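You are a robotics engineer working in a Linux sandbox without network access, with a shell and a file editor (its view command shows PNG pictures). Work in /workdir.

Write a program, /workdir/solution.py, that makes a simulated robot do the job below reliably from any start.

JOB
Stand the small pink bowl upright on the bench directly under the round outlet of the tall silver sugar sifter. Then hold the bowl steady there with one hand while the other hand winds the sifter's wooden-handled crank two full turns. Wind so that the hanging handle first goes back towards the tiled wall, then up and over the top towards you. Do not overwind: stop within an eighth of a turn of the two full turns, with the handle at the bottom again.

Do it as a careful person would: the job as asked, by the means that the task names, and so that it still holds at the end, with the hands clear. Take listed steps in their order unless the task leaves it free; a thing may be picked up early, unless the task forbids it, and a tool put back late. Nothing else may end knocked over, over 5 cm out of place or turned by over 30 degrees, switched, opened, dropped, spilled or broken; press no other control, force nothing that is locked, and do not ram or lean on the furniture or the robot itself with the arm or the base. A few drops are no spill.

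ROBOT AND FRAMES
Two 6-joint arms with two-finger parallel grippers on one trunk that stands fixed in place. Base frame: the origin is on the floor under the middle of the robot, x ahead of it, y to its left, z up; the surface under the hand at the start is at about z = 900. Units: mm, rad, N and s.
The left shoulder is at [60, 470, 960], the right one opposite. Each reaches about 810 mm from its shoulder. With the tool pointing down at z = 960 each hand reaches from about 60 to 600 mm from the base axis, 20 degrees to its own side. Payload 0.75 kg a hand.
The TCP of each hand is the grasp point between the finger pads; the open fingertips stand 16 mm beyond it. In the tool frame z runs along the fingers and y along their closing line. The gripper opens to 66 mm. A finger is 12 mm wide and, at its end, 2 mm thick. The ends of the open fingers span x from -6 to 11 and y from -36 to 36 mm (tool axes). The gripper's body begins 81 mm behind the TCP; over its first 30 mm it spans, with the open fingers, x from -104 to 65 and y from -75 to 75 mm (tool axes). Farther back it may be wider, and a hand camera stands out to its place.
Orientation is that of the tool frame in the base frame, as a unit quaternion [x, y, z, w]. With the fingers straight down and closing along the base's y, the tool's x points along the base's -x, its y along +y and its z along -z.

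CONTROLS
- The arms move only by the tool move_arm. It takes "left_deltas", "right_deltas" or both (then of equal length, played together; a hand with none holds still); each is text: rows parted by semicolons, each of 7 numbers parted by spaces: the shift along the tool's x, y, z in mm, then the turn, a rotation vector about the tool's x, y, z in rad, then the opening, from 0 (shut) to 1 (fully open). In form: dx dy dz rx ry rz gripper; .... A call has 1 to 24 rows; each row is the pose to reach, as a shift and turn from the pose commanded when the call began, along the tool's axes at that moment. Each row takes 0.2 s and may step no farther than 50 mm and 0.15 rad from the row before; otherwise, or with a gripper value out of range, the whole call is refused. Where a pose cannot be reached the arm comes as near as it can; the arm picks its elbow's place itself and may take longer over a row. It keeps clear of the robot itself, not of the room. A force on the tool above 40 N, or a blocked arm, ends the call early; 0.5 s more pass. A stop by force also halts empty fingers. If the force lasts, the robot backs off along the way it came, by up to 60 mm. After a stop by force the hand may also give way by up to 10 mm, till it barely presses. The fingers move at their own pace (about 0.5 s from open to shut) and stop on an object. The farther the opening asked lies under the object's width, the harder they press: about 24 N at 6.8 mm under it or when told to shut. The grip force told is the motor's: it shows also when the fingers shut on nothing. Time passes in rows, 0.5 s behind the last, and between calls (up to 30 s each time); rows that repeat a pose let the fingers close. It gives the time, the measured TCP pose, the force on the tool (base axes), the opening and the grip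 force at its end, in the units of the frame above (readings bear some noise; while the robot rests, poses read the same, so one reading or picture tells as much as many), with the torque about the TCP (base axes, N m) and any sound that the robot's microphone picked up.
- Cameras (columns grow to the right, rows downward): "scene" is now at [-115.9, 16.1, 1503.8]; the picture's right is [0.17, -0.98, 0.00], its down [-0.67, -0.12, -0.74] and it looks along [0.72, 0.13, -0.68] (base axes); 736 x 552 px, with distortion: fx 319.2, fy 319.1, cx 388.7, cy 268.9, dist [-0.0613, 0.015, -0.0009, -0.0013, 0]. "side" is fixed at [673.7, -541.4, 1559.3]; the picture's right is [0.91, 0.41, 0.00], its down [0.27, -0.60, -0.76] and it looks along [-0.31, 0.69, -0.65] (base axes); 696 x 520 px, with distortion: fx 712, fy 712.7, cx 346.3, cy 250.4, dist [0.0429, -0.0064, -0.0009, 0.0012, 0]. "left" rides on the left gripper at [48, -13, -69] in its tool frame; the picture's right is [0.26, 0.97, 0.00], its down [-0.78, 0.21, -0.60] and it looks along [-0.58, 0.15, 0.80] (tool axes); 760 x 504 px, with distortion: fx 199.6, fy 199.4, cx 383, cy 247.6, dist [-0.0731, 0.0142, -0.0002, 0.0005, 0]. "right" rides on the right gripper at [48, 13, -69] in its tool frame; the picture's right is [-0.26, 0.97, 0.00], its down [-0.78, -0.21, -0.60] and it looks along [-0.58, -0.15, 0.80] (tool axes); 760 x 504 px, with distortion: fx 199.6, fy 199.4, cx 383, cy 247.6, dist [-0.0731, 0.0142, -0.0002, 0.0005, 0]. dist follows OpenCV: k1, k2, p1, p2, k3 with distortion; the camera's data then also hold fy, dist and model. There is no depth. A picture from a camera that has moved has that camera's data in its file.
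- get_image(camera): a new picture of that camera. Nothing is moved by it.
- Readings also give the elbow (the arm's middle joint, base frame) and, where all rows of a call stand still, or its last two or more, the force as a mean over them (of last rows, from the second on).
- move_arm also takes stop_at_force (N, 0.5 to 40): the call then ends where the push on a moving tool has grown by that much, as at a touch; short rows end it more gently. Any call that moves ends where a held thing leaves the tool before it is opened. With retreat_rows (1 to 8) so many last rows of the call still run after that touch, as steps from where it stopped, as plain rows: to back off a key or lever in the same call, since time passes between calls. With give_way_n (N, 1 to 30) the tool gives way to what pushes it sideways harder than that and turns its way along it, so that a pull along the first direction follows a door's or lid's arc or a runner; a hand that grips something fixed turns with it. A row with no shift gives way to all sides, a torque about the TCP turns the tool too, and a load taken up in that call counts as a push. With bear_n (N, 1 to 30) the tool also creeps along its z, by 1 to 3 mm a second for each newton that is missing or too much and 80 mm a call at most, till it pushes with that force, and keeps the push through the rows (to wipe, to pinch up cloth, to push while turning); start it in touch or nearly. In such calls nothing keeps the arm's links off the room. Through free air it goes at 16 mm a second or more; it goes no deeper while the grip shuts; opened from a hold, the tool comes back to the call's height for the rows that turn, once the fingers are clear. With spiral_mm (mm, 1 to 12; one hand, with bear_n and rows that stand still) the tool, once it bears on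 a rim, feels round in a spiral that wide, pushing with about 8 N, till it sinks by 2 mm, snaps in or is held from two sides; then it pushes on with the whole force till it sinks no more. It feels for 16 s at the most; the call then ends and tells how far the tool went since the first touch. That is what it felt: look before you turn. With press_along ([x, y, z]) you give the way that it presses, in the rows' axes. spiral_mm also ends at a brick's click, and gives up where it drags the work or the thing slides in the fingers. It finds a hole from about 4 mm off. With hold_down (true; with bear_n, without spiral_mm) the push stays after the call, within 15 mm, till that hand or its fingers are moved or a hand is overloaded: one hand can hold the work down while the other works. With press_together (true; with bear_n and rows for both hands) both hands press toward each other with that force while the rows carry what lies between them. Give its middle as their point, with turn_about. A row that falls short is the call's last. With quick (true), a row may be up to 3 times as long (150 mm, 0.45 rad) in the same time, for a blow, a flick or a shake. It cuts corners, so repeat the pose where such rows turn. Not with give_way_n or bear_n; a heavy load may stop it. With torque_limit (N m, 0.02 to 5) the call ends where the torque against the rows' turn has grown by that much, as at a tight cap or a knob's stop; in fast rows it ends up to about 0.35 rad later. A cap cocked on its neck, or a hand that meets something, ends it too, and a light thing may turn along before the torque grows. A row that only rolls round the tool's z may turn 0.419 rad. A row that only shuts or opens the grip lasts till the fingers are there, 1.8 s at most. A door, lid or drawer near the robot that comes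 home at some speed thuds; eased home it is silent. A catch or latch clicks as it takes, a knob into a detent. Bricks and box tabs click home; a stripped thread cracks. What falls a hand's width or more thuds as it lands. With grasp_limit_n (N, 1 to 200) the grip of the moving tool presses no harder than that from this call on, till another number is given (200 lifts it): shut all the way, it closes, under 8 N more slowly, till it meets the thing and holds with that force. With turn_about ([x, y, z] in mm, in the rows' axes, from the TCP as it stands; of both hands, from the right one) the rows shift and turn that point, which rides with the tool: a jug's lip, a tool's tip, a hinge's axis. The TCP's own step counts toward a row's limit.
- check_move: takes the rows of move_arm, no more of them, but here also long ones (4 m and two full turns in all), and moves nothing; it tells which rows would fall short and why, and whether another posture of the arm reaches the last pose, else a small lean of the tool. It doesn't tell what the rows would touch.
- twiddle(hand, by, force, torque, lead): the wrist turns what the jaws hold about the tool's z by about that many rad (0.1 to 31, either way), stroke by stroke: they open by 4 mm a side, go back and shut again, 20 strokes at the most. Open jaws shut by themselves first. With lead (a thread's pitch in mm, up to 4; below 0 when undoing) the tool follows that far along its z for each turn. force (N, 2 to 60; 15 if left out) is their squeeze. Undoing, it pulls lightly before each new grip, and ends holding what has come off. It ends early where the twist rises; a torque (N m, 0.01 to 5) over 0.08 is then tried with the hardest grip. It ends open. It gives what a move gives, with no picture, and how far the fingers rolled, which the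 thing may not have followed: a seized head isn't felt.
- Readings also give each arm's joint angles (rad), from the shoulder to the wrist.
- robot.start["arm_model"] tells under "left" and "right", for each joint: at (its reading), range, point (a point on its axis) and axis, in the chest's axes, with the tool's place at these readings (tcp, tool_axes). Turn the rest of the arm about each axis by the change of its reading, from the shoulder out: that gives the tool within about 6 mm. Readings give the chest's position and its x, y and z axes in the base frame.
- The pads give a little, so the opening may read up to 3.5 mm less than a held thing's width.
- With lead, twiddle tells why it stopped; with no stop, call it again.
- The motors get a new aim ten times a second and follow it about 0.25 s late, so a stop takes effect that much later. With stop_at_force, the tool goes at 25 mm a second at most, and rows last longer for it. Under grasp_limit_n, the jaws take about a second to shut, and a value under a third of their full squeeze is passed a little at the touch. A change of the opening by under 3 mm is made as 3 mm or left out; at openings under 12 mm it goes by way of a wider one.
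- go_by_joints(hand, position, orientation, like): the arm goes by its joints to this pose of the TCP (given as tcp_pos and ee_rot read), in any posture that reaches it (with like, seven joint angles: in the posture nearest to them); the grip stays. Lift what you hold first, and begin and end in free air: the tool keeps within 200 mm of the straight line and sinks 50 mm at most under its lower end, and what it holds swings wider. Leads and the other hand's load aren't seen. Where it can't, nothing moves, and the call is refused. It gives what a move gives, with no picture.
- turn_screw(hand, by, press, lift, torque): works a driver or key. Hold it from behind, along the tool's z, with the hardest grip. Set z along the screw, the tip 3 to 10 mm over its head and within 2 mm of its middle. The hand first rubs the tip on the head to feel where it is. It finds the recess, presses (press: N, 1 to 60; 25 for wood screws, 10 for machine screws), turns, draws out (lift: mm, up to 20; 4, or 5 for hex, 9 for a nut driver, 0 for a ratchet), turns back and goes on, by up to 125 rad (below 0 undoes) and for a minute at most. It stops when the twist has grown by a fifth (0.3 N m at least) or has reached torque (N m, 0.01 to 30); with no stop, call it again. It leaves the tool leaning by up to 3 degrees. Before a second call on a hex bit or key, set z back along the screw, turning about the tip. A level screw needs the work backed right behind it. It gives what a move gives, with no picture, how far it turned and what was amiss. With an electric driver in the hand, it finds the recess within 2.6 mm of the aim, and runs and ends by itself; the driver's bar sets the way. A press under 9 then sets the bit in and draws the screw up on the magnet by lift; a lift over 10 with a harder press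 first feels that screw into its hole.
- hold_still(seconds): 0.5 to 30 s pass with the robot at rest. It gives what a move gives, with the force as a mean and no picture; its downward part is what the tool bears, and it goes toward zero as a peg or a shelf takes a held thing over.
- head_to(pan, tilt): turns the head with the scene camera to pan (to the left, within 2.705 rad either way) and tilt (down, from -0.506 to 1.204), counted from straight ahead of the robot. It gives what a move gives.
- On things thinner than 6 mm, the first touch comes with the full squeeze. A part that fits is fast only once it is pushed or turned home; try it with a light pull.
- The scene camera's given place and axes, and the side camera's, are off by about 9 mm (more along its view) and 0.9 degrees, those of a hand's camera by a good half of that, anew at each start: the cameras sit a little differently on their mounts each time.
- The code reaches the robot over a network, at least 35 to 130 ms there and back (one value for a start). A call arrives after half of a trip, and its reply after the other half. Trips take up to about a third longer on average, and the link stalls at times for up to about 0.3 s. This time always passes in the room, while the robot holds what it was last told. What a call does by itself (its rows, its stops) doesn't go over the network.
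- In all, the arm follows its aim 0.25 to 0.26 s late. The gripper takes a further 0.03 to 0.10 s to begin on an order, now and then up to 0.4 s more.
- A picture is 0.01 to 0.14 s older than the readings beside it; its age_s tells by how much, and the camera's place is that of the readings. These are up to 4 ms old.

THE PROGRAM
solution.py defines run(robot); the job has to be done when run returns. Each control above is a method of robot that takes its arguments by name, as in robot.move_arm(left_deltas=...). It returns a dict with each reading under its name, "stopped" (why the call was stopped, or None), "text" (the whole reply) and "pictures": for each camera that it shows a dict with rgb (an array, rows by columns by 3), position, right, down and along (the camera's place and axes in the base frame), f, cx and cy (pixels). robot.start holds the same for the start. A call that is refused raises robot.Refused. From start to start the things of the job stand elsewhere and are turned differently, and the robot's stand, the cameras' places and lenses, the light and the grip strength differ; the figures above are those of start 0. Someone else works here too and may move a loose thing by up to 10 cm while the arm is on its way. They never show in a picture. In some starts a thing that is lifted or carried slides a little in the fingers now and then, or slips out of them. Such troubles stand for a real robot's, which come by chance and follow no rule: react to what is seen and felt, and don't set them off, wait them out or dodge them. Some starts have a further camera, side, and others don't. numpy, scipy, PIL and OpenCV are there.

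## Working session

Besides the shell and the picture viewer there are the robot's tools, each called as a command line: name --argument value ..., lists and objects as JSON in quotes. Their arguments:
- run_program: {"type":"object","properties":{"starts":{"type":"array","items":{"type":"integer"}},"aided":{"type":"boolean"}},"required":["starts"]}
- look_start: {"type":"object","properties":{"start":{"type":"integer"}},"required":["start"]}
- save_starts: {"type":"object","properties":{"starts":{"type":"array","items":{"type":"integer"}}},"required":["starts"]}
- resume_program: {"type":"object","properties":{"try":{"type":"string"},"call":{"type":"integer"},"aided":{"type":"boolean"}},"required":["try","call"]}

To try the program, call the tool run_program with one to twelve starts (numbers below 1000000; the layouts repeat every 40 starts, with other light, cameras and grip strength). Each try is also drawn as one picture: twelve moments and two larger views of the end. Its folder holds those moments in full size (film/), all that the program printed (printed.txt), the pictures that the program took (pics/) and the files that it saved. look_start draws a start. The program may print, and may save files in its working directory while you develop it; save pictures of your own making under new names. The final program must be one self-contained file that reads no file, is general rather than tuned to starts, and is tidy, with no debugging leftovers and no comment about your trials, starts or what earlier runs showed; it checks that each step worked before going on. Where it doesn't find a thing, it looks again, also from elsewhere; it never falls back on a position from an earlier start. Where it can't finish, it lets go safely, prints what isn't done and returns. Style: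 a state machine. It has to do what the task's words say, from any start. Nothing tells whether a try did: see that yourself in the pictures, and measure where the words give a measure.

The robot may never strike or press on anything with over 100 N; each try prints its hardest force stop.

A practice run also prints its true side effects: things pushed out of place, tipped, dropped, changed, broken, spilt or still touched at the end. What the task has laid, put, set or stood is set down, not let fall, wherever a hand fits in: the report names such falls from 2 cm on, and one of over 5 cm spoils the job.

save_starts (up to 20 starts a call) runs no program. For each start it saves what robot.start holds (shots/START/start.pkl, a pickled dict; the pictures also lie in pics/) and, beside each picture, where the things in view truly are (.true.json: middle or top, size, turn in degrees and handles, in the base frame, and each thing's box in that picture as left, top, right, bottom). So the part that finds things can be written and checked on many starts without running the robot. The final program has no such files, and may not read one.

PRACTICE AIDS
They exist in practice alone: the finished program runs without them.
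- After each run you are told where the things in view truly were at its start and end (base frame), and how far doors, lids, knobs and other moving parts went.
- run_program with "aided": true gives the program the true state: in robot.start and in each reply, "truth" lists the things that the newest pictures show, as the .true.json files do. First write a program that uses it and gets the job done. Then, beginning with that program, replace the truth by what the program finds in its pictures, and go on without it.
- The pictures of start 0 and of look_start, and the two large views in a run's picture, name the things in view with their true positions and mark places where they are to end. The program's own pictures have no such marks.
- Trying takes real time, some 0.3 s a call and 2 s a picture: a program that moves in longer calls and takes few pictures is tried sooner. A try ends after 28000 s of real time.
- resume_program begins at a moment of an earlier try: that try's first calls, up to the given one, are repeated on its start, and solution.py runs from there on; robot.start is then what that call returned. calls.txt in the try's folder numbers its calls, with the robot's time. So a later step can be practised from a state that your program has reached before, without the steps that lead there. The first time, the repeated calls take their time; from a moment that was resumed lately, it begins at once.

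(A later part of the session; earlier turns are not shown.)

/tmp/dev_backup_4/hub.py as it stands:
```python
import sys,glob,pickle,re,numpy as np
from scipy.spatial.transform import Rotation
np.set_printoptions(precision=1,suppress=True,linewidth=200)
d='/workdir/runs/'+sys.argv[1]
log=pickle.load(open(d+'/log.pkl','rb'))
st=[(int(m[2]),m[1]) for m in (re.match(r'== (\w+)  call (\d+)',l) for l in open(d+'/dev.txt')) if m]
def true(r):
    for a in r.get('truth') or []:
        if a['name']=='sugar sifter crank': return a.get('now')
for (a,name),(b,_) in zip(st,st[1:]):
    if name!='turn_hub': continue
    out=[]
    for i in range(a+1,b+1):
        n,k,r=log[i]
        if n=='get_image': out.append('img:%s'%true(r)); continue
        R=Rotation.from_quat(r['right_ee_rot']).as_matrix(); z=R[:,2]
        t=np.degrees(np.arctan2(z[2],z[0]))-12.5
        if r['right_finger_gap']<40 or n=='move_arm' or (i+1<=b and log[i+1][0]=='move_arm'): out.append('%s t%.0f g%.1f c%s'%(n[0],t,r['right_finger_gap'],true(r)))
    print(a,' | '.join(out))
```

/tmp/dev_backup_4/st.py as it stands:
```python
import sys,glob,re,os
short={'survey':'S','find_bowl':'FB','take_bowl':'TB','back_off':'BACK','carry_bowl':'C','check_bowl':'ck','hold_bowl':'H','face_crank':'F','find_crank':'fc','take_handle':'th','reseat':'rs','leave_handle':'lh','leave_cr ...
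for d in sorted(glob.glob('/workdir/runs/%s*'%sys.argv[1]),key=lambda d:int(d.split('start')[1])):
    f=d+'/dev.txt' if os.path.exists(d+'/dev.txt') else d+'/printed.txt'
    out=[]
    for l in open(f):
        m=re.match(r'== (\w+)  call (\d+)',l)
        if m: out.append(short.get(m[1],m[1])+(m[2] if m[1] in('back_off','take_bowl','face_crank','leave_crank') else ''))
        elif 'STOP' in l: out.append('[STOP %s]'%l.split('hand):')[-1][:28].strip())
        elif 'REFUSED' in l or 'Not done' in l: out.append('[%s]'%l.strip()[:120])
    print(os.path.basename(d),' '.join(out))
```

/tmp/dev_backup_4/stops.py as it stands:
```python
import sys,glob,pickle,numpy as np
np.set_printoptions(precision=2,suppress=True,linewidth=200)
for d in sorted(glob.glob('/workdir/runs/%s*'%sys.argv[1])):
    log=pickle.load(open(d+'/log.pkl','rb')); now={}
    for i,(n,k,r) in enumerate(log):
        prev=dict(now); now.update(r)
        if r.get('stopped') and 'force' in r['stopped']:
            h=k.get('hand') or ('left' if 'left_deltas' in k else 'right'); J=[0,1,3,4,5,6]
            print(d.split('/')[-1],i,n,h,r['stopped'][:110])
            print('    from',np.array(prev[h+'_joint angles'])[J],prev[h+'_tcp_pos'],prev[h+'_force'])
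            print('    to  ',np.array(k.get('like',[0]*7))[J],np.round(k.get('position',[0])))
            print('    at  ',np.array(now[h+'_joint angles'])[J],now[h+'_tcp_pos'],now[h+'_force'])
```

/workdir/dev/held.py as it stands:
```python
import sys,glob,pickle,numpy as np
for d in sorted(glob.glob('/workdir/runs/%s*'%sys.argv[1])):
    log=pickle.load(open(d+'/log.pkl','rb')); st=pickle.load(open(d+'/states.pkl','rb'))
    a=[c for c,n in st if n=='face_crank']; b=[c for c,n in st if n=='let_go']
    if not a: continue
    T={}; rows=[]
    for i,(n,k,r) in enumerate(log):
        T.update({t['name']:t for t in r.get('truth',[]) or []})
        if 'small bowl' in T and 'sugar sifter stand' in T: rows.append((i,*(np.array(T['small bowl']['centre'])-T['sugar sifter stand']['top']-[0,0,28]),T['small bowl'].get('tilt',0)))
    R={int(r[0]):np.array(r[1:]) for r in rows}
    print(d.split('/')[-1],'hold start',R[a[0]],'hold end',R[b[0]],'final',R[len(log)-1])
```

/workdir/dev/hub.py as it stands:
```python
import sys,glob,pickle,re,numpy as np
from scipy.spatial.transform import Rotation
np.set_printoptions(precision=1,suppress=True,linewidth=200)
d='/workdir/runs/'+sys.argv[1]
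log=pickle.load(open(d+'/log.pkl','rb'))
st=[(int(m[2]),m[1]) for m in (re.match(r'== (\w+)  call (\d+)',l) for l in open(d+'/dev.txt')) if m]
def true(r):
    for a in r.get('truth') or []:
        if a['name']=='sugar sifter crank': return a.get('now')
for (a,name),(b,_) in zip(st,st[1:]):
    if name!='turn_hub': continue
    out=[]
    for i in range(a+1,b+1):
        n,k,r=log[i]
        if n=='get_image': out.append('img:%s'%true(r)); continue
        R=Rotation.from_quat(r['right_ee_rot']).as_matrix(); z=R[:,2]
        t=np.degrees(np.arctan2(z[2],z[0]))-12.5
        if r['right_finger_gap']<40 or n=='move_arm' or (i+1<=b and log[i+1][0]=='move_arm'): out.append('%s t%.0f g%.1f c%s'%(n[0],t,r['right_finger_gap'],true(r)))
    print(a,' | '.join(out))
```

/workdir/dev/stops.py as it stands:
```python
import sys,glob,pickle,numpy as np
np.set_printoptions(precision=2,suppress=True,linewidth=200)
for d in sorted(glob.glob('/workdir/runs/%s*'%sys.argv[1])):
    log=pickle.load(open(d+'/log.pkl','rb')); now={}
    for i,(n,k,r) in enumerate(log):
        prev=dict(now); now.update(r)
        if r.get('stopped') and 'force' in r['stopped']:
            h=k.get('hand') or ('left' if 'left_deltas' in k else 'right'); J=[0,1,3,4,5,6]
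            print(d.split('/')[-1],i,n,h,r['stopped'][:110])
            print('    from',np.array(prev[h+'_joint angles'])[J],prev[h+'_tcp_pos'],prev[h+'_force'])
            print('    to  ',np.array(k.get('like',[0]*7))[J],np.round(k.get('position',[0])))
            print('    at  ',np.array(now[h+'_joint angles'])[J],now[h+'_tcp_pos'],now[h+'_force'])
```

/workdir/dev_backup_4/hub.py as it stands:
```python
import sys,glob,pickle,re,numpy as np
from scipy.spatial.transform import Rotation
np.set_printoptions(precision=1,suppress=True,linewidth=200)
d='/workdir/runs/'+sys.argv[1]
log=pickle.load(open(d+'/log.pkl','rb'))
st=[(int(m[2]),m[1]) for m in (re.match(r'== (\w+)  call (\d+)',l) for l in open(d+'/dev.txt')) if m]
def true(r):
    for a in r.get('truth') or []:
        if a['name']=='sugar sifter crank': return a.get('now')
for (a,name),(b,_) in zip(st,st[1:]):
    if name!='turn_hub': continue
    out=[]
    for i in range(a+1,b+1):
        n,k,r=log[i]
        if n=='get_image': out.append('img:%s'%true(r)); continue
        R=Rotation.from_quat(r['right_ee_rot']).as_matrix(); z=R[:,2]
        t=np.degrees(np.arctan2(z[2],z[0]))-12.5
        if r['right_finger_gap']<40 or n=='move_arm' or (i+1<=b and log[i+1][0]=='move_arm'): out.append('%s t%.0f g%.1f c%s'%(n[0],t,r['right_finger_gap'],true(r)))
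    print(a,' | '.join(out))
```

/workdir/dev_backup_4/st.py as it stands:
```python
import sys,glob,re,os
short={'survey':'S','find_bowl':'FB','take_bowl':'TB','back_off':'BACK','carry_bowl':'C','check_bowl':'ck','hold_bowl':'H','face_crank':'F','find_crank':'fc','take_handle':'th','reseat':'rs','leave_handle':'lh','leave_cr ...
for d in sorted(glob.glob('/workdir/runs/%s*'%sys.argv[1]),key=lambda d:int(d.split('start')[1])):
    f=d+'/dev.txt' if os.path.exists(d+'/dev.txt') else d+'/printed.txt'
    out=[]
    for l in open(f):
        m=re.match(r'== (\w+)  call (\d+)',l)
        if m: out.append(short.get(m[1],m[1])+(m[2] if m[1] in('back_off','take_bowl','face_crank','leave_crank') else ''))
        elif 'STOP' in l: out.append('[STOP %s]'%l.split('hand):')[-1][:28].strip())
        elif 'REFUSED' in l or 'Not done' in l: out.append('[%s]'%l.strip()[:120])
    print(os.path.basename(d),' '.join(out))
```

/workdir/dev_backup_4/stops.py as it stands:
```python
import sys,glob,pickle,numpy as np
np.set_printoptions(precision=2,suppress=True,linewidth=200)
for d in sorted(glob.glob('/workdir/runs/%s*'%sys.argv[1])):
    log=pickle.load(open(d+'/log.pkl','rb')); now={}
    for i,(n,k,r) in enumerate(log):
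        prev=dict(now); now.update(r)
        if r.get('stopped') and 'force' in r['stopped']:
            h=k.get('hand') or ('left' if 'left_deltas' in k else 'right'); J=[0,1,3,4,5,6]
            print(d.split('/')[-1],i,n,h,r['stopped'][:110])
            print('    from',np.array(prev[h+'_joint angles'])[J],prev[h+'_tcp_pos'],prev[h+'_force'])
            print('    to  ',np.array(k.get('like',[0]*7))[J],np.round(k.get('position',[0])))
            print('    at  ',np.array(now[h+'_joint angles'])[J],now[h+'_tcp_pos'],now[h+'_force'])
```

```bash
cd /workdir && python dev/held.py 039; python dev/st.py 039; python dev/stops.py 039; ls runs | tail -30
```

```text
039_start1003 hold start [-8.  7.  1.  3.] hold end [-9. 11.  1.  3.] final [-9. 12.  0.  0.]
039_start1008 hold start [-3.  2.  2.  4.] hold end [-1.  3.  1.  4.] final [0. 1. 0. 0.]
039_start1013 hold start [2. 1. 0. 0.] hold end [2. 0. 0. 2.] final [2. 0. 0. 0.]
039_start1020 hold start [-2.  3.  0.  2.] hold end [-3.  0.  0.  0.] final [-3.  0.  0.  0.]
039_start1023 hold start [ 2. -1.  0.  1.] hold end [ 2. -1.  0.  0.] final [ 2. -1.  0.  0.]
039_start1026 hold start [1. 0. 0. 0.] hold end [ 1. -1.  0.  1.] final [ 1. -1.  0.  0.]
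039_start1027 hold start [ 1. -1.  0.  1.] hold end [7. 0. 2. 5.] final [9. 2. 0. 0.]
039_start1032 hold start [ 1. -1.  0.  0.] hold end [-1. -2.  0.  1.] final [-1. -2.  0.  0.]
039_start1033 hold start [-4.  5.  1.  3.] hold end [-4.  6.  0.  0.] final [-4.  6.  0.  0.]
039_start1043 hold start [-1.  0.  0.  0.] hold end [0. 3. 0. 0.] final [-1.  7.  0.  0.]
039_start1060 hold start [-3.  1.  0.  1.] hold end [-3.  2.  0.  0.] final [-2.  2.  0.  0.]
039_start1063 hold start [0. 2. 0. 1.] hold end [0. 1. 0. 0.] final [1. 2. 0. 0.]
039_start1003 S FB TB20 C [STOP the force on the tool passe] ck H F48 fc th lh75 fc th lh93 fc HUB HUB HUB HUB lh162 fc th lh182 fc th rs lh214 fc th rs lh234 fc th rs lh258 fc HUB HUB HUB HUB lh323 fc [REFUSED go it found no way there; nothing moved] th lh342 fc th rs lh374 fc th lh393 fc END
039_start1008 S FB TB21 TB27 C ck TB43 C ck TB65 C ck H F87 fc th lh139 fc th rs lh174 fc th rs [STOP the held thing left the too] lh195 fc th lh233 fc th lh269 fc END
039_start1013 S FB TB21 C ck TB41 C ck H F62 fc th lh99 fc th lh134 fc th lh183 fc th lh213 fc th lh249 fc END
039_start1020 S FB TB20 C ck TB40 C ck H F67 fc th rs lh102 fc HUB HUB HUB HUB HUB lh183 fc th lh206 fc th rs lh255 fc HUB HUB HUB HUB HUB lh336 fc th lh359 fc th lh395 fc END
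039_start1023 S FB TB17 C [STOP the force on the tool passe] [STOP the force on the tool passe] ck H F40 fc th lh67 [STOP the force on the tool passe] fc th lh82 fc HUB HUB HUB HUB lh148 fc [REFUSED go it found no way there; nothing moved] th lh167 fc th lh206 fc th lh222 fc HUB HUB HUB HUB lh289 fc [REFUSED go it found no way there; nothing moved] th lh308 fc th lh344 fc END
039_start1026 S FB TB23 C ck TB43 C ck H F67 fc th lh101 fc th lh133 fc th rs [STOP the held thing left the too] lh171 fc th lh209 fc th lh244 fc END
039_start1027 S FB TB22 TB28 C ck TB45 C ck H F70 fc th lh104 fc th lh139 fc th rs [STOP the held thing left the too] lh172 fc th rs lh208 fc th lh242 fc th lh278 fc END
039_start1032 S FB TB20 C ck TB40 C ck H F67 fc th lh115 fc th rs lh147 fc th rs lh164 fc th lh209 fc th lh245 fc END
039_start1033 S FB TB20 C ck H F45 fc th lh72 fc th lh86 fc HUB HUB HUB HUB HUB HUB HUB HUB HUB HUB HUB HUB HUB HUB END [Not done: the handle is out of reach, and the hub slips in the fingers. The crank has gone 97 of 720 degrees.]
039_start1043 S FB TB21 TB27 C ck TB52 C [STOP the force on the tool passe] [STOP the force on the tool passe] ck H F83 fc th lh110 fc th lh124 fc HUB HUB HUB HUB lh189 fc th lh209 fc th rs [STOP the held thing left the too] lh245 fc th lh265 fc th lh284 fc HUB HUB HUB HUB lh353 fc th lh373 fc th lh395 fc th lh419 fc END
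039_start1060 S FB TB20 C ck H F43 fc th lh70 [STOP the force on the tool passe] fc th lh90 fc HUB HUB HUB HUB lh159 fc [REFUSED go it found no way there; nothing moved] th lh178 fc th rs lh224 fc HUB HUB HUB HUB lh289 fc [REFUSED go it found no way there; nothing moved] th lh308 fc th lh343 fc END
039_start1063 S FB TB20 C ck H F48 fc th lh75 fc th lh94 fc HUB HUB HUB HUB lh162 fc [REFUSED go it found no way there; nothing moved] th lh181 fc th rs lh217 fc th rs lh241 fc HUB HUB HUB HUB lh306 fc th lh325 fc th rs lh366 fc END
039_start1003 34 move_arm left stopped in row 1 (left hand): the force on the tool passed its limit at 40 N (the readings are from after the 
    from [ 0.57  0.89  0.74 -0.31  0.57 -2.69] [692.6, 100.8, 969.3] [-27.2, 17.8, -3.9]
    to   [0 0 0 0 0 0] [0]
    at   [ 0.58  0.88  0.78 -0.33  0.56 -2.67] [686.8, 99.5, 962.8] [-25.8, 17.5, -4.8]
039_start1023 33 move_arm left stopped in row 3 (left hand): the force on the tool passed its limit at 40 N (the readings are from after the 
    from [ 0.55  0.93  0.66 -0.24  0.66 -2.66] [700.4, 113.5, 965.3] [-29.7, 19.4, -4.4]
    to   [0 0 0 0 0 0] [0]
    at   [ 0.55  0.93  0.69 -0.24  0.62 -2.65] [700.2, 114.2, 953.1] [-13.9, 9.4, -3.1]
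039_start1023 34 move_arm left stopped in row 1 (left hand): the force on the tool passed its limit at 40 N (the readings are from after the 
    from [ 0.55  0.93  0.69 -0.24  0.62 -2.65] [700.2, 114.2, 953.1] [-13.9, 9.4, -3.1]
    to   [0 0 0 0 0 0] [0]
    at   [ 0.55  0.91  0.71 -0.24  0.59 -2.65] [700.1, 112.9, 967.3] [10.7, -6.7, 3.5]
039_start1023 70 go_by_joints right stopped (right hand): the force on the tool passed its limit at 40 N (the readings are from after the stop); t
    from [0.53 1.11 0.37 0.07 0.24 1.6 ] [739.7, -64.6, 1038.2] [23.0, 9.5, -7.6]
    to   [0.5  1.01 0.34 0.13 0.37 1.6 ] [ 736.  -88. 1100.]
    at   [0.53 1.11 0.38 0.07 0.24 1.61] [739.2, -64.5, 1038.4] [9.3, 5.0, 2.3]
039_start1043 69 move_arm left stopped in row 1 (left hand): the force on the tool passed its limit at 40 N (the readings are from after the 
    from [ 0.57  0.88  0.75 -0.32  0.56 -2.68] [691.7, 101.6, 973.3] [-27.7, 19.2, -4.2]
    to   [0 0 0 0 0 0] [0]
    at   [ 0.58  0.88  0.78 -0.34  0.56 -2.66] [689.2, 101.5, 965.9] [-23.0, 15.0, -4.7]
039_start1043 70 move_arm left stopped in row 1 (left hand): the force on the tool passed its limit at 40 N (the readings are from after the 
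    from [ 0.58  0.88  0.78 -0.34  0.56 -2.66] [689.2, 101.5, 965.9] [-23.0, 15.0, -4.7]
    to   [0 0 0 0 0 0] [0]
    at   [ 0.58  0.86  0.8  -0.34  0.53 -2.65] [688.3, 102.1, 970.8] [-24.5, 17.8, -3.4]
039_start1060 72 go_by_joints right stopped (right hand): the force on the tool passed its limit at 40 N (the readings are from after the stop); t
    from [ 0.53  1.17  0.38 -0.01 -0.03  1.58] [748.6, -64.6, 1038.6] [-5.1, -2.5, -6.4]
    to   [0.54 1.05 0.34 0.04 0.22 1.64] [ 733.  -66. 1099.]
    at   [0.54 1.12 0.37 0.04 0.21 1.63] [741.5, -64.0, 1034.4] [7.0, 3.7, 1.7]
036_start66
036_start74
036_start76
036_start79
037_start80
037_start81
037_start82
037_start83
037_start84
037_start85
037_start86
037_start87
037_start88
037_start89
037_start90
037_start91
038_start84
038_start88
039_start1003
039_start1008
039_start1013
039_start1020
039_start1023
039_start1026
039_start1027
039_start1032
039_start1033
039_start1043
039_start1060
039_start1063
```

```bash
cd /workdir && cat dev/job.py
```

```text
class Job:
    """The job as a state machine: each state is a method that returns the next one."""

    READY = np.array([0.64, -0.49, 1.96, -0.1, 1.06, -2.8])
    REST = np.array([0.37, -0.3, 2.43, -0.28, -0.6, 1.79])
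    GAZES = [(0.08, 0.65), (-0.15, 0.75), (0.3, 0.75)]
    GATE = np.array([-125.0, -20.0, 0.0])
    DIPS = (36, 39, 42, 45)
    LIFT = 12.0
    SKIM = 4.0  # The right hand's camera passes under the drum and leaves room for no more.
    TURNS = 720.0
    DRIVE = 4.5
    CAGE = 31.0

    def __init__(self, robot):
        self.rig = Rig(robot)
        self.left, self.right = self.rig.left, self.rig.right
        self.left_eye, self.right_eye = Eye(self.left), Eye(self.right)
        self.hand, self.eye = self.left, self.left_eye
        self.bowl = self.hold = self.resting_elbow = self.stroke = self.gripping = self.problem = None
        self.dip, self.homing = 60, False
        self.angle, self.laps, self.phase, self.stalls = 0.0, 0.0, 0.0, 0

    def run(self):
        state, visits = self.survey, {}
        while state:
            stage = (state, self.angle // 90)
            visits[stage] = visits.get(stage, 0) + 1
            if visits[stage] > (20 if state in (self.wind, self.turn_hub) else 9):
                state = self.give_up("no success in the step " + state.__name__)
            note_state(self, state)  #dbg
            try:
                state = state()
            except self.rig.robot.Refused as refusal:
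                state = None if state == self.let_go else self.give_up("a move was refused: %s" % refusal)
        if self.problem:
            print("Not done: %s. The crank has gone %.0f of %.0f degrees." % (self.problem, self.angle, self.TURNS))

    def give_up(self, problem):
        self.problem = problem
        return self.let_go

    def overviews(self):
        for pan, tilt in self.GAZES:
            self.rig.call("head_to", pan=pan, tilt=tilt)
            yield View(self.rig.call("get_image", camera="scene")["pictures"]["scene"])

    def see_bowl(self, view, spots, least=0.22):
        """Look for the bowl at these spots and note where it is."""
        foot, axes, clearness, pink = search_bowl(view, spots)
        note_bowl(self, view, foot, axes, clearness, pink)  #dbg
        if clearness < least or pink < 0.35:
            return False
        self.bowl = foot + (axes[:, 2] - UP) * BOWL_HEIGHT
        return True

    def watch(self, reach):
        """Take a picture with the hand at the bowl. Returns how far it is from where it was thought, or None."""
        view, before = self.eye.look(), self.bowl
        self.eye.sight(self.angle, 1)
        spots = bench_grid((-reach, reach), (-reach, reach), reach / 30) + before - BENCH * UP
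        return np.linalg.norm(self.bowl - before) if self.see_bowl(view, spots) else None

    def look_out(self):
        """Take a picture of the sifter and the bench before it, with the hand well above them."""
        place = self.eye.spot + [-240, 90 * np.sign(self.hand.shoulder[1]), 140]
        self.hand.settle(*rim_pose(self.hand, place, 25), 10, 30)
        view = self.eye.look()
        self.eye.sight(self.angle, 1)
        return view

    @property
    def miss(self):
        """The level shift that would bring the bowl right under the outlet."""
        return (self.eye.seen - self.bowl) * [1, 1, 0]

    @property
    def resting(self):
        """Whether the left hand steadies the bowl by resting on it rather than by a pinch."""
        return self.resting_elbow is not None

    def hover(self, away):
        """Take the stretched left hand to a place above and beside the bowl."""
        q = rest_posture(self.left, self.eye.spot, self.resting_elbow, away=away)
        return any(self.left.go(q) for _ in range(3))

    def survey(self):
        """Take the hands out of the head's view, find the sifter and choose the hand that carries the bowl."""
        self.left.swing(self.READY)
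        self.right.swing(self.REST)
        for view in self.overviews():
            spot, clearness = search_sifter(view)
            print("scene sifter", spot, clearness)  #dbg
            if clearness > 0.3:
                left_can, right_can = (choose_dip(arm, [spot], spot, self.DIPS, 8) for arm in (self.left, self.right))
                if right_can and not left_can:
                    self.hand, self.eye = self.right, self.right_eye
                self.eye.expect(spot, 11)
                return self.find_bowl
        return self.give_up("the sifter was not found")

    def find_bowl(self):
        """Look for the bowl with the head, then at it and the sifter with the hand."""
        self.hand.swing(self.READY)
        spot = self.eye.spot
        spots = bench_grid((spot[0] - 420, spot[0] + 60), (spot[1] - 280, spot[1] + 320), 5.0)
        found = any(self.see_bowl(view, spots) for view in self.overviews())
        return self.take_bowl if self.see_bowl(self.look_out(), spots, 0.3) or found else self.find_bowl

    def take_bowl(self):
        """Come down on the rim in stages, looking again at each, and pinch it."""
        arm, spot = self.hand, self.eye.spot
        offset = (self.bowl - spot)[:2]
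        along = np.clip(offset @ self.GATE[:2] / (self.GATE @ self.GATE), 0, 1)
        self.homing = np.linalg.norm(offset - along * self.GATE[:2]) < 25
        if self.homing:
            self.dip = choose_dip(arm, np.linspace(self.bowl, spot, 4), spot, self.DIPS, 8)
        else:
            self.dip = choose_dip(arm, np.linspace(self.bowl, spot + self.GATE, 4), spot, range(35, 61, 5), 20)
        print("dip", self.dip, "homing", self.homing)  #dbg
        if self.dip is None:
            return self.give_up("the bowl or its place is out of reach")
        arm.opening = 30
        for back, reach in ((100, 150), (42, 120), (0, 60)):
            position, frame = rim_pose(arm, self.bowl, self.dip)
            if not arm.settle(position - back * frame[:, 2], frame, 2 + back / 20, 10 + back / 5):
                return self.back_off
            moved = self.watch(reach)
            if moved is None:
                return self.back_off
            if moved > 12 + 0.2 * back:
                self.withdraw()
                return self.take_bowl
        position, frame = rim_pose(arm, self.bowl, self.dip)
        if np.linalg.norm(position - arm.position) > 2.5:
            arm.settle(position, frame, 1.5)
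        arm.grip(0, 20)
        return self.carry_bowl if arm.gap < 12 else self.back_off

    def withdraw(self):
        """Open the hand at the bowl and draw it off the rim."""
        arm = self.hand
        if arm.opening == 0:
            arm.grip(30)
        position, frame = arm.position, arm.frame
        if position[2] > BENCH + BOWL_HEIGHT + 45:
            return
        if self.resting:
            arm.bend(-0.15)
            self.hover(1)
        else:
            arm.line(position - 60 * frame[:, 2], frame, 12)
            arm.go(arm.goal)

    def retire(self):
        """Take the withdrawn hand well away from the bowl and the sifter."""
        arm = self.hand
        if self.resting:
            self.hover(2.5)
        else:
            arm.line(arm.position + [-70, 30 * np.sign(arm.shoulder[1]), 55], arm.frame)

    def back_off(self):
        """After a mishap: get clear of the bowl and look for it anew."""
        self.withdraw()
        if self.watch(150) is not None:
            return self.take_bowl
        self.retire()
        return self.find_bowl

    def carry_bowl(self):
        """Carry the bowl just above the bench, to the gate before the sifter or from there under the outlet."""
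        arm = self.hand
        lift = self.SKIM if self.homing and arm is self.right else self.LIFT
        shift = lift * UP
        for _ in range(10):
            place = arm.position + shift
            if not arm.settle(place, rim_pose(arm, self.bowl + shift, self.dip)[1], 3, 12):
                return self.back_off
            self.bowl = self.bowl + shift
            moved = self.watch(30)
            if moved is None or moved > 15:
                break
            rest = self.miss + (0 if self.homing else self.GATE)
            if np.linalg.norm(rest) < (3 if self.homing else 10):
                break
            shift = rest * min(1, 80 / np.linalg.norm(rest)) + (place - arm.position) * UP
        drop = np.clip(self.bowl[2] - self.eye.seen[2], lift / 3, lift * 1.5)
        if not arm.settle(arm.position - (drop - 1) * UP, arm.forward(arm.goal)[1], 2, 4):
            return self.back_off
        self.bowl = self.bowl - drop * UP
        return self.check_bowl

    def check_bowl(self):
        """Let the bowl stand by itself and see where it is."""
        self.hand.grip(30)
        if self.watch(40) is None:
            return self.back_off
        print("miss", self.miss)  #dbg
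        if np.linalg.norm(self.miss) < 14:
            return self.hold_bowl
        self.withdraw()
        return self.take_bowl

    def hold_bowl(self):
        """Pinch the rim of the standing bowl lightly, and slide it the last bit of the way."""
        arm = self.hand
        arm.grip(0, 10)
        for nudges in range(4):
            moved, self.hold = self.watch(30), arm.gap
            print("miss", self.miss)  #dbg
            if moved is None or moved > 15 or not 1 < self.hold < 14:
                break
            if np.linalg.norm(self.miss) < 5 + 2 * nudges:
                return self.face_crank if arm is self.left else self.change_hands
            arm.settle(arm.position + self.miss, arm.forward(arm.goal)[1], 2, 4)
            self.bowl = self.bowl + self.miss
        return self.back_off

    def change_hands(self):
        """The right hand has stood the bowl beyond the left one's pinch: make way, and stretch the left arm."""
        self.withdraw()
        self.retire()
        self.right.swing(self.READY)
        if np.linalg.norm((self.bowl - self.left.shoulder)[:2]) > self.left.reach + BOWL_RADIUS:
            return self.give_up("the left hand doesn't reach the bowl under the outlet")
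        self.right.swing(self.REST)
        self.left_eye.expect(self.eye.spot, 7)
        self.hand, self.eye, self.left.opening = self.left, self.left_eye, 30
        self.look_out()
        stretched = rest_posture(self.left, self.eye.spot, away=2.5)
        self.resting_elbow = stretched[2]
        if not (self.left.swing(stretched, 4) and self.hover(1)):
            return self.give_up("the left hand was stopped on its way to the bowl")
        return self.rest_on_bowl

    def rest_on_bowl(self):
        """Lower the left fingertips on to the near rim until they sink no more."""
        arm, heights = self.left, []
        self.withdraw()
        arm.level()
        if (self.watch(40) is not None and np.linalg.norm(self.miss) < 16
                and arm.go(rest_posture(arm, self.bowl, self.resting_elbow, lift=24))):
            arm.park(0.25)
            for _ in range(35):
                arm.bend(0.012)
                heights.append(arm.position[2] - self.bowl[2] - RESTING_HEIGHT)
                print("   height %.1f" % heights[-1], self.rig.now["left_force"], _true('small bowl','centre'), _true('small bowl','tilt'))  #dbg
                if heights[-1] < -12:
                    break
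                if heights[-1] < 10 and len(heights) > 4 and np.ptp(heights[-5:]) < 2:
                    self.hold = arm.position[2]
                    return self.face_crank
            self.withdraw()
        self.retire()
        self.hand, self.eye, self.resting_elbow, self.stroke = self.right, self.right_eye, None, None
        if not (arm.swing(self.READY, 6) and self.right.swing(self.REST, 4)):
            return self.give_up("the bowl is not held, and the hands were stopped on their way back")
        return self.find_bowl

    def holding(self):
        return abs((self.left.position[2] if self.resting else self.left.gap) - self.hold) < 3

    def face_crank(self):
        """Bring the open right hand to the plane beside the handle's end, and get its bearings."""
        arm, eye = self.right, self.right_eye
        if self.stroke is None:
            eye.expect(self.left_eye.spot, 7)
            self.stroke = Stroke(arm, eye.spot)
            arm.grip(50)
            arm.swing(self.stroke.posture(self.phase, 1.2))
            eye.look()
            eye.sight(self.angle, 2)
        return self.find_crank

    def see_crank(self, guess, reach=24):
        """Take a picture with the right hand and note the crank's angle, if it shows near the guess."""
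        eye, angles = self.right_eye, guess + np.arange(-reach, reach + 1)
        eye.look()
        scores = eye.crank_scores(angles)
        for _ in range(3):
            first = angles[scores.argmax()]
            if not eye.sight(first, 4):
                note_crank(self, None)  #dbg
                return False
            scores = eye.crank_scores(angles)
            if abs(angles[scores.argmax()] - first) < 7:
                break
        self.stroke = Stroke(self.right, eye.spot, self.stroke.elbow)
        note_crank(self, angles[scores.argmax()])  #dbg
        if scores.max() < 0.28:
            return False
        self.angle = angles[scores.argmax()]
        return True

    def circle_to(self, phase):
        """Move the right hand round beside the handle's end."""
        for self.phase in np.linspace(self.phase, phase, int(abs(phase - self.phase) / 40) + 2)[1:]:
            self.right.swing(self.stroke.posture(self.phase, 1))

    def find_crank(self):
        """From beside the handle's end: see how far the crank has gone, from other places if need be."""
        for phase in (None, self.angle - self.laps, 30, -60):
            if phase is not None:
                self.circle_to(phase)
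            if self.see_crank(self.angle, 30 if phase is None else 150):
                break
        else:
            return self.give_up("the crank was not found")
        if self.angle > self.TURNS - 15:
            return self.let_go
        print("overlap %.1f" % self.stroke.overlap)  #dbg
        if self.stroke.beyond and self.stroke.spare(self.stroke.spot + AXLE + HUB_END * LEFT) < 8:
            return self.give_up("the far side of the crank's circle is out of reach, and so is its hub")
        if self.angle - self.laps > self.stroke.TOP - 20:
            for q in self.stroke.flip(self.phase, 1):
                self.right.swing(q)
            self.laps, self.phase = self.laps + 360, self.phase - 360
        if not self.holding():
            return self.rest_on_bowl if self.resting else self.check_bowl
        return self.turn_hub if self.too_far() else self.take_handle

    def too_far(self):
        """Whether the handle is at or in the part of its circle that the fingertips don't reach."""
        ahead, beyond = self.angle - self.laps - self.stroke.far, self.stroke.beyond
        return beyond > 0 and -beyond - 32 < ahead < beyond + 4 - 2 * self.stalls

    def take_handle(self):
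        """Slide the open right hand on to the handle from its end."""
        arm = self.right
        if abs(self.angle - self.laps - self.phase) > 15:
            self.circle_to(self.angle - self.laps)
        self.stroke, self.phase = Stroke(arm, self.right_eye.spot), self.angle - self.laps
        arm.swing(self.stroke.posture(self.phase, 0.8))
        arm.level()
        if not self.see_crank(self.angle, 12):
            return self.find_crank
        self.phase, self.gripping, self.stalls = self.angle - self.laps, "handle", 0
        if not all(arm.go(self.stroke.posture(self.phase, aside)) for aside in (0.4, 0)):
            return self.leave_crank
        return self.wind

    def pinch_handle(self):
        self.right.grip(0, 10)
        return 14 < self.right.gap < 28

    def drive(self, phase):
        """Push the handle on to this phase. False if the hand was stopped."""
        arm, self.phase = self.right, phase
        if phase > 0:
            arm.park(0.35)
        q = self.stroke.lifting(phase, arm.goal[1] if phase > 0 else 0)
        went = arm.go(q, self.DRIVE * self.stroke.push(q, phase))
        if arm.way[1] == 1:
            arm.learn()
        return went

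    def wind(self):
        """One step round. The handle rides loosely between the fingers where a pad can push it, else pinched."""
        arm, stroke = self.right, self.stroke
        end = min(stroke.TOP, self.TURNS + 6 - self.laps)
        if stroke.beyond and self.phase < stroke.far:
            end = min(end, stroke.far - stroke.beyond - 8)
        if self.phase > end - 3 or not self.holding():
            return self.leave_crank
        stride = 20 if stroke.overlap < 15 and 45 < self.phase < 150 else 33
        phases = np.linspace(self.phase, end, 2 * int((end - self.phase) / stride) + 3)[1:3]
        loose = all(abs(stroke.share(stroke.posture(a), a)) > (0.62 if a < -60 else 0.74) for a in phases)
        if not loose and self.phase + self.laps - self.angle > 5 and self.phase < end - 15:
            return self.reseat
        if loose and arm.opening != self.CAGE:
            arm.grip(self.CAGE)
        if not loose and arm.opening and not self.pinch_handle():
            return self.leave_crank
        went = all(self.drive(phase) for phase in phases)
        reached = stroke.angle_of(arm.position, self.phase) + self.laps
        if not self.see_crank(reached - 3):
            if not self.pinch_handle():
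                return self.leave_crank
            self.angle = reached
        note_wind(self)  #dbg
        apart = np.linalg.norm(np.cross(LEFT, self.stroke.point(self.angle - self.laps) - arm.position))
        return self.wind if went and apart < 24 else self.leave_crank

    def reseat(self):
        """A pinched handle rolls deeper into the hand as it turns: take it anew, near the fingertips."""
        self.phase = self.angle - self.laps - 3
        self.right.grip(self.CAGE + 5)
        return self.wind if self.right.go(self.stroke.posture(self.phase)) else self.leave_crank

    def turn_hub(self):
        """One stroke with the crank pinched by its hub, while the handle passes out of reach."""
        arm, stroke, before = self.right, self.stroke, self.angle
        depth = np.interp(before - self.laps - stroke.far, [-10, 10], [3, 1]) + (0, -1.5, 3, -3)[self.stalls % 4]
        if not self.gripping:
            self.circle_to(20)
            arm.swing(stroke.at_hub(-18, 1))
        self.gripping = "hub"
        went = arm.swing(stroke.at_hub(-24, 0.25)) and arm.go(stroke.at_hub(-18, 0.18))
        arm.level()
        went = went and arm.go(stroke.at_hub(-18, 0, depth)) and arm.grip(0, 200) and 16 < arm.gap < 30
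        print("   hub gap %.1f force %.0f" % (arm.gap, self.rig.now["right_gripper_force"]))  #dbg
        went = went and all(arm.go(stroke.at_hub(tilt, 0, depth)) for tilt in (-9, 1, 11, 20))
        arm.grip(56)
        arm.swing(stroke.at_hub(20 if went else -18, 0.25))
        arm.swing(stroke.at_hub(0, 0.6))
        if not self.see_crank(before + 15, 35):
            return self.leave_crank
        self.stalls = self.stalls + 1 if self.angle - before < 3 else 0
        if self.stalls > 8:
            return self.give_up("the handle is out of reach, and the hub slips in the fingers")
        return self.turn_hub if self.too_far() and self.holding() else self.leave_crank

    def slide_off(self):
        arm = self.right
        arm.grip(50)
        if self.gripping == "hub":
            path = [self.stroke.at_hub(-18, 1)]
        else:
            self.phase = self.stroke.angle_of(arm.position, self.phase)
            path = [self.stroke.posture(self.phase, aside) for aside in (0.15, 0.5)]
        for q in path + [self.stroke.posture(self.phase, 1)]:
            arm.swing(q)
        self.gripping = None

    def leave_crank(self):
        """Open the right hand and slide it off along the crank's axis."""
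        self.slide_off()
        return self.find_crank

    def let_go(self):
        """Take both hands clear, and see that the bowl stands where it should."""
        if self.gripping:
            self.slide_off()
        if self.stroke:
            self.right.swing(self.right.goal - [0.2, 0, 0, 0, 0, 0])
        self.withdraw()
        if not self.problem and (self.watch(40) is None or np.linalg.norm(self.miss) > 20):
            self.problem = "the bowl has not stayed under the outlet"
        self.retire()


def run(robot):
    robot = spy = Spy(robot)  #dbg
    Job(robot).run()
    spy.save()  #dbg
```

```bash
cd /workdir && head -60 runs/039_start1003/dev.txt | cut -c1-220; echo ------; grep -n "hub\|HUB\|turn_hub" runs/039_start1033/dev.txt | cut -c1-200 | head -50; python dev/hub.py 039_start1033 | head -40
```

```text
== survey  call 0 t=0
scene sifter [675.9  74.5 915.9] 0.4598686099052429
== find_bowl  call 15 t=19
  18 bowl [612.  64. 928.] tilt 2 clear 0.52 pink 0.70 | tilt 0 err [ 7.  6. -0.] | gap 65.9
  20 l z [  9. -10.  -4.] [ 2.5 -1.2 -2.9] clear 0.46 n 743 spot [-14.   5.  16.]
  20 bowl [613.  48. 931.] tilt 1 clear 0.52 pink 0.74 | tilt 0 err [  8. -10.   3.] | gap 65.9
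== take_bowl  call 20 t=27
dip 36 homing True
  22 l z [ 2. -3. -7.] [ 0.  -0.8 -0.4] clear 0.63 n 417 spot [-5.  1. 16.]
  22 bowl [601.  56. 936.] tilt 2 clear 0.60 pink 0.83 | tilt 0 err [-4. -2.  8.] | gap 30.0
  24 l z [ 1. -2. -3.] [-0.3 -0.8 -0.2] clear 0.64 n 366 spot [-6.  2. 12.]
  24 bowl [599.  57. 937.] tilt 2 clear 0.56 pink 0.83 | tilt 0 err [-6. -1.  9.] | gap 30.0
  27 l z [ 1. -3. -1.] [-0.1 -0.5  0.2] clear 0.71 n 278 spot [-7.  2. 10.]
  27 bowl [599.  57. 936.] tilt 1 clear 0.65 pink 0.74 | tilt 0 err [-6. -1.  8.] | gap 30.0
== carry_bowl  call 28 t=43
  31 l z [ 1. -0. -0.] [-0.2 -0.4 -0.2] clear 0.64 n 345 spot [-7.  1.  8.]
  31 bowl [607.  57. 944.] tilt 3 clear 0.44 pink 0.77 | tilt 4 err [-8. -0.  9.] | gap 7.1
  33 l z [-0. -3.  1.] [ 0.  -0.2  0.5] clear 0.49 n 372 spot [-7.  1.  8.]
  33 bowl [690.  71. 947.] tilt 2 clear 0.42 pink 0.78 | tilt 5 err [-6. -1.  8.] | gap 7.1
   STOP call 34 stopped in row 1 (left hand): the force on the tool passed its limit at 40 N (the readings are from after the stop); the commanded pose is now the mea
  38 l z [ 0. -1.  1.] [-0.1 -0.1  0.2] clear 0.60 n 390 spot [-6.  1.  7.]
  38 bowl [684.  70. 948.] tilt 5 clear 0.45 pink 0.81 | tilt 6 err [-7.  1.  8.] | gap 7.1
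== check_bowl  call 42 t=60
  44 l z [-1. -1.  1.] [ 0.1 -0.2  0.2] clear 0.56 n 368 spot [-6.  1.  7.]
  44 bowl [690.  67. 935.] tilt 1 clear 0.62 pink 0.77 | tilt 0 err [-5.  1.  7.] | gap 30.1
miss [-6.   3.4  0. ]
== hold_bowl  call 44 t=61
  46 l z [-0. -0. -0.] [-0.  -0.2  0.3] clear 0.57 n 376 spot [-6.  0.  7.]
  46 bowl [690.  60. 931.] tilt 6 clear 0.42 pink 0.78 | tilt 4 err [ 1. -7.  2.] | gap 3.4
miss [-6.2 10.1  0. ]
  48 l z [-0. -0. -0.] [ 0.2 -0.   0.1] clear 0.57 n 381 spot [-6.  0.  7.]
  48 bowl [682.  70. 930.] tilt 5 clear 0.44 pink 0.78 | tilt 3 err [ 0. -7.  1.] | gap 3.4
miss [1.4 0.7 0. ]
== face_crank  call 48 t=70
== find_crank  call 62 t=86
  63 r z [ 2. -1. -1.] [ 0.5 -0.2  0.7] clear 0.54 n 349 spot [-1. -2.  4.] angle -1 score 0.48 (true 0.0)
overlap -18.0
== take_handle  call 63 t=86
  65 r z [-1.  0.  0.] [ 0.2 -0.3  0.3] clear 0.59 n 381 spot [ 0. -3.  4.] angle 0 score 0.48 (true 0.0)
  71 r z [-3.  2.  2.] [ 0.4 -0.5 -0.2] clear 0.47 n 502 spot [-0. -3.  3.] angle 18 score 0.41 (true 15.4)
       phase 29 lag 11 open 0 gap 20.4 | handle y -110 side -1.3 depth 5.2 | f [-27.  -9.  -4.] q [ 56. 112.  36.  15.  34. 159.]
  75 r z [0. 1. 2.] [-0.  -0.7 -0. ] clear 0.59 n 525 spot [-1. -4.  3.] angle 25 score 0.53 (true 23.9)
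       phase 60 lag 35 open 31 gap 33.2 | handle y -132 side -9.8 depth 18.8 | f [-31. -10.  -9.] q [ 54. 116.  38.   3.   6. 155.]
== leave_crank  call 75 t=104
== find_crank  call 79 t=111
  80 r z [-0. -1. -2.] [ 0.4 -0.2  0.1] clear 0.60 n 370 spot [-1. -4.  3.] angle 26 score 0.39 (true 24.3)
overlap -15.7
== take_handle  call 80 t=111
  84 r z [-1.  0. -0.] [0.1 0.7 0.4] clear 0.56 n 400 spot [-1. -5.  2.] angle 25 score 0.44 (true 24.3)
  90 r z [1. 0. 1.] [-0.1 -0.4 -0.2] clear 0.56 n 553 spot [-1. -5.  2.] angle 35 score 0.46 (true 33.0)
       phase 43 lag 8 open 31 gap 32.6 | handle y -115 side -6.1 depth -5.6 | f [ 2.  4. -0.] q [ 55. 113.  36.   7.  20. 160.]
  93 r z [0. 1. 0.] [ 0.2 -0.6 -0.2] clear 0.59 n 540 spot [-1. -5.  2.] angle 45 score 0.46 (true 43.3)
       phase 60 lag 15 open 31 gap 32.6 | handle y -123 side -5.3 depth -6.7 | f [-7.  0. -3.] q [ 53. 115.  36.   7.   5. 151.]
== leave_crank  call 93 t=127
== find_crank  call 97 t=134
  98 r z [ 1. -1. -1.] [0.1 0.1 0.4] clear 0.54 n 382 spot [-1. -4.  1.] angle 44 score 0.41 (true 43.4)
overlap -16.0
== turn_hub  call 98 t=134
   hub gap 22.4 force 33
  117 r z [-4.  3.  3.] [-0.1 -0.1  1.1] clear 0.50 n 807 spot [-0. -5.  1.] angle 79 score 0.43 (true 77.9)
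------
56:== turn_hub  call 91 t=119
57:   hub gap 21.6 force 20
59:== turn_hub  call 108 t=140
60:   hub gap 21.3 force 21
62:== turn_hub  call 122 t=158
63:   hub gap 21.6 force 21
65:== turn_hub  call 137 t=177
66:   hub gap 21.6 force 22
68:== turn_hub  call 151 t=194
69:   hub gap 21.6 force 21
71:== turn_hub  call 166 t=215
72:   hub gap 21.1 force 21
74:== turn_hub  call 180 t=233
75:   hub gap 21.1 force 21
77:== turn_hub  call 194 t=250
78:   hub gap 21.1 force 21
80:== turn_hub  call 208 t=269
81:   hub gap 21.1 force 21
83:== turn_hub  call 222 t=286
84:   hub gap 21.1 force 21
86:== turn_hub  call 236 t=304
87:   hub gap 21.1 force 21
89:== turn_hub  call 250 t=321
90:   hub gap 21.1 force 21
92:== turn_hub  call 265 t=341
93:   hub gap 21.1 force 21
95:== turn_hub  call 279 t=358
96:   hub gap 21.1 force 21
99:Not done: the handle is out of reach, and the hub slips in the fingers. The crank has gone 97 of 720 degrees.
91 g t-15 g50.5 c47.0 | m t-16 g21.6 c47.0 | g t-8 g21.3 c47.8 | g t3 g21.3 c57.4 | g t12 g21.3 c66.9 | g t20 g21.3 c76.1 | m t20 g56.2 c76.1 | img:76.1
108 g t-16 g56.2 c76.1 | m t-16 g21.3 c76.1 | g t-7 g21.1 c76.0 | g t3 g21.6 c76.1 | g t12 g21.6 c76.6 | g t21 g21.6 c81.1 | m t21 g55.6 c81.1 | img:81.1
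122 g t-17 g55.6 c81.1 | m t-17 g21.6 c81.1 | g t-7 g21.3 c81.1 | g t4 g21.6 c81.1 | g t12 g21.6 c81.1 | g t21 g21.6 c81.7 | m t20 g55.6 c81.7 | img:81.7
137 g t-16 g55.6 c81.7 | m t-17 g21.6 c81.7 | g t-7 g21.3 c81.8 | g t2 g21.3 c81.8 | g t12 g21.6 c81.8 | g t21 g21.3 c81.8 | m t21 g56.4 c81.8 | img:81.8
151 g t-16 g56.4 c81.8 | m t-17 g21.6 c81.8 | g t-8 g21.3 c81.8 | g t2 g21.3 c81.8 | g t12 g21.6 c89.6 | g t20 g21.9 c95.5 | m t20 g55.9 c95.5 | img:95.5
166 g t-17 g55.9 c95.5 | m t-17 g21.1 c95.5 | g t-8 g21.6 c95.5 | g t3 g21.6 c95.6 | g t12 g21.1 c95.6 | g t21 g21.6 c95.6 | m t20 g55.6 c95.6 | img:95.6
180 g t-15 g55.6 c95.6 | m t-17 g21.1 c95.6 | g t-7 g21.6 c95.6 | g t2 g21.6 c95.7 | g t12 g21.1 c95.7 | g t21 g21.6 c95.7 | m t21 g56.4 c95.7 | img:95.7
194 g t-16 g56.4 c95.7 | m t-18 g21.1 c95.7 | g t-7 g21.6 c95.7 | g t2 g21.6 c95.7 | g t12 g21.1 c95.8 | g t20 g21.6 c95.8 | m t20 g55.6 c95.8 | img:95.8
208 g t-16 g55.6 c95.8 | m t-17 g21.1 c95.8 | g t-8 g21.3 c95.8 | g t2 g21.3 c95.9 | g t12 g21.1 c95.9 | g t20 g21.3 c95.9 | m t21 g56.4 c95.9 | img:95.9
222 g t-16 g56.4 c95.9 | m t-17 g21.1 c95.9 | g t-8 g21.6 c95.9 | g t2 g21.6 c96.0 | g t12 g21.1 c96.0 | g t20 g21.6 c96.0 | m t20 g56.4 c96.0 | img:96.0
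236 g t-16 g56.4 c96.0 | m t-18 g21.1 c96.0 | g t-8 g21.6 c96.0 | g t2 g21.6 c96.1 | g t12 g21.1 c96.1 | g t20 g21.3 c96.1 | m t20 g56.4 c96.1 | img:96.1
250 g t-16 g56.4 c96.1 | m t-18 g21.1 c96.1 | g t-8 g21.6 c96.1 | g t2 g21.6 c96.2 | g t12 g21.1 c96.2 | g t20 g21.6 c96.2 | m t20 g55.6 c96.2 | img:96.2
265 g t-16 g55.6 c96.2 | m t-17 g21.1 c96.2 | g t-7 g21.3 c96.3 | g t3 g21.3 c96.3 | g t12 g21.1 c96.3 | g t20 g21.3 c96.3 | m t21 g56.4 c96.3 | img:96.3
279 g t-17 g56.4 c96.3 | m t-17 g21.1 c96.3 | g t-8 g21.6 c96.4 | g t3 g21.6 c96.4 | g t12 g21.1 c96.4 | g t21 g21.6 c96.4 | m t20 g56.4 c96.4 | img:96.4
```

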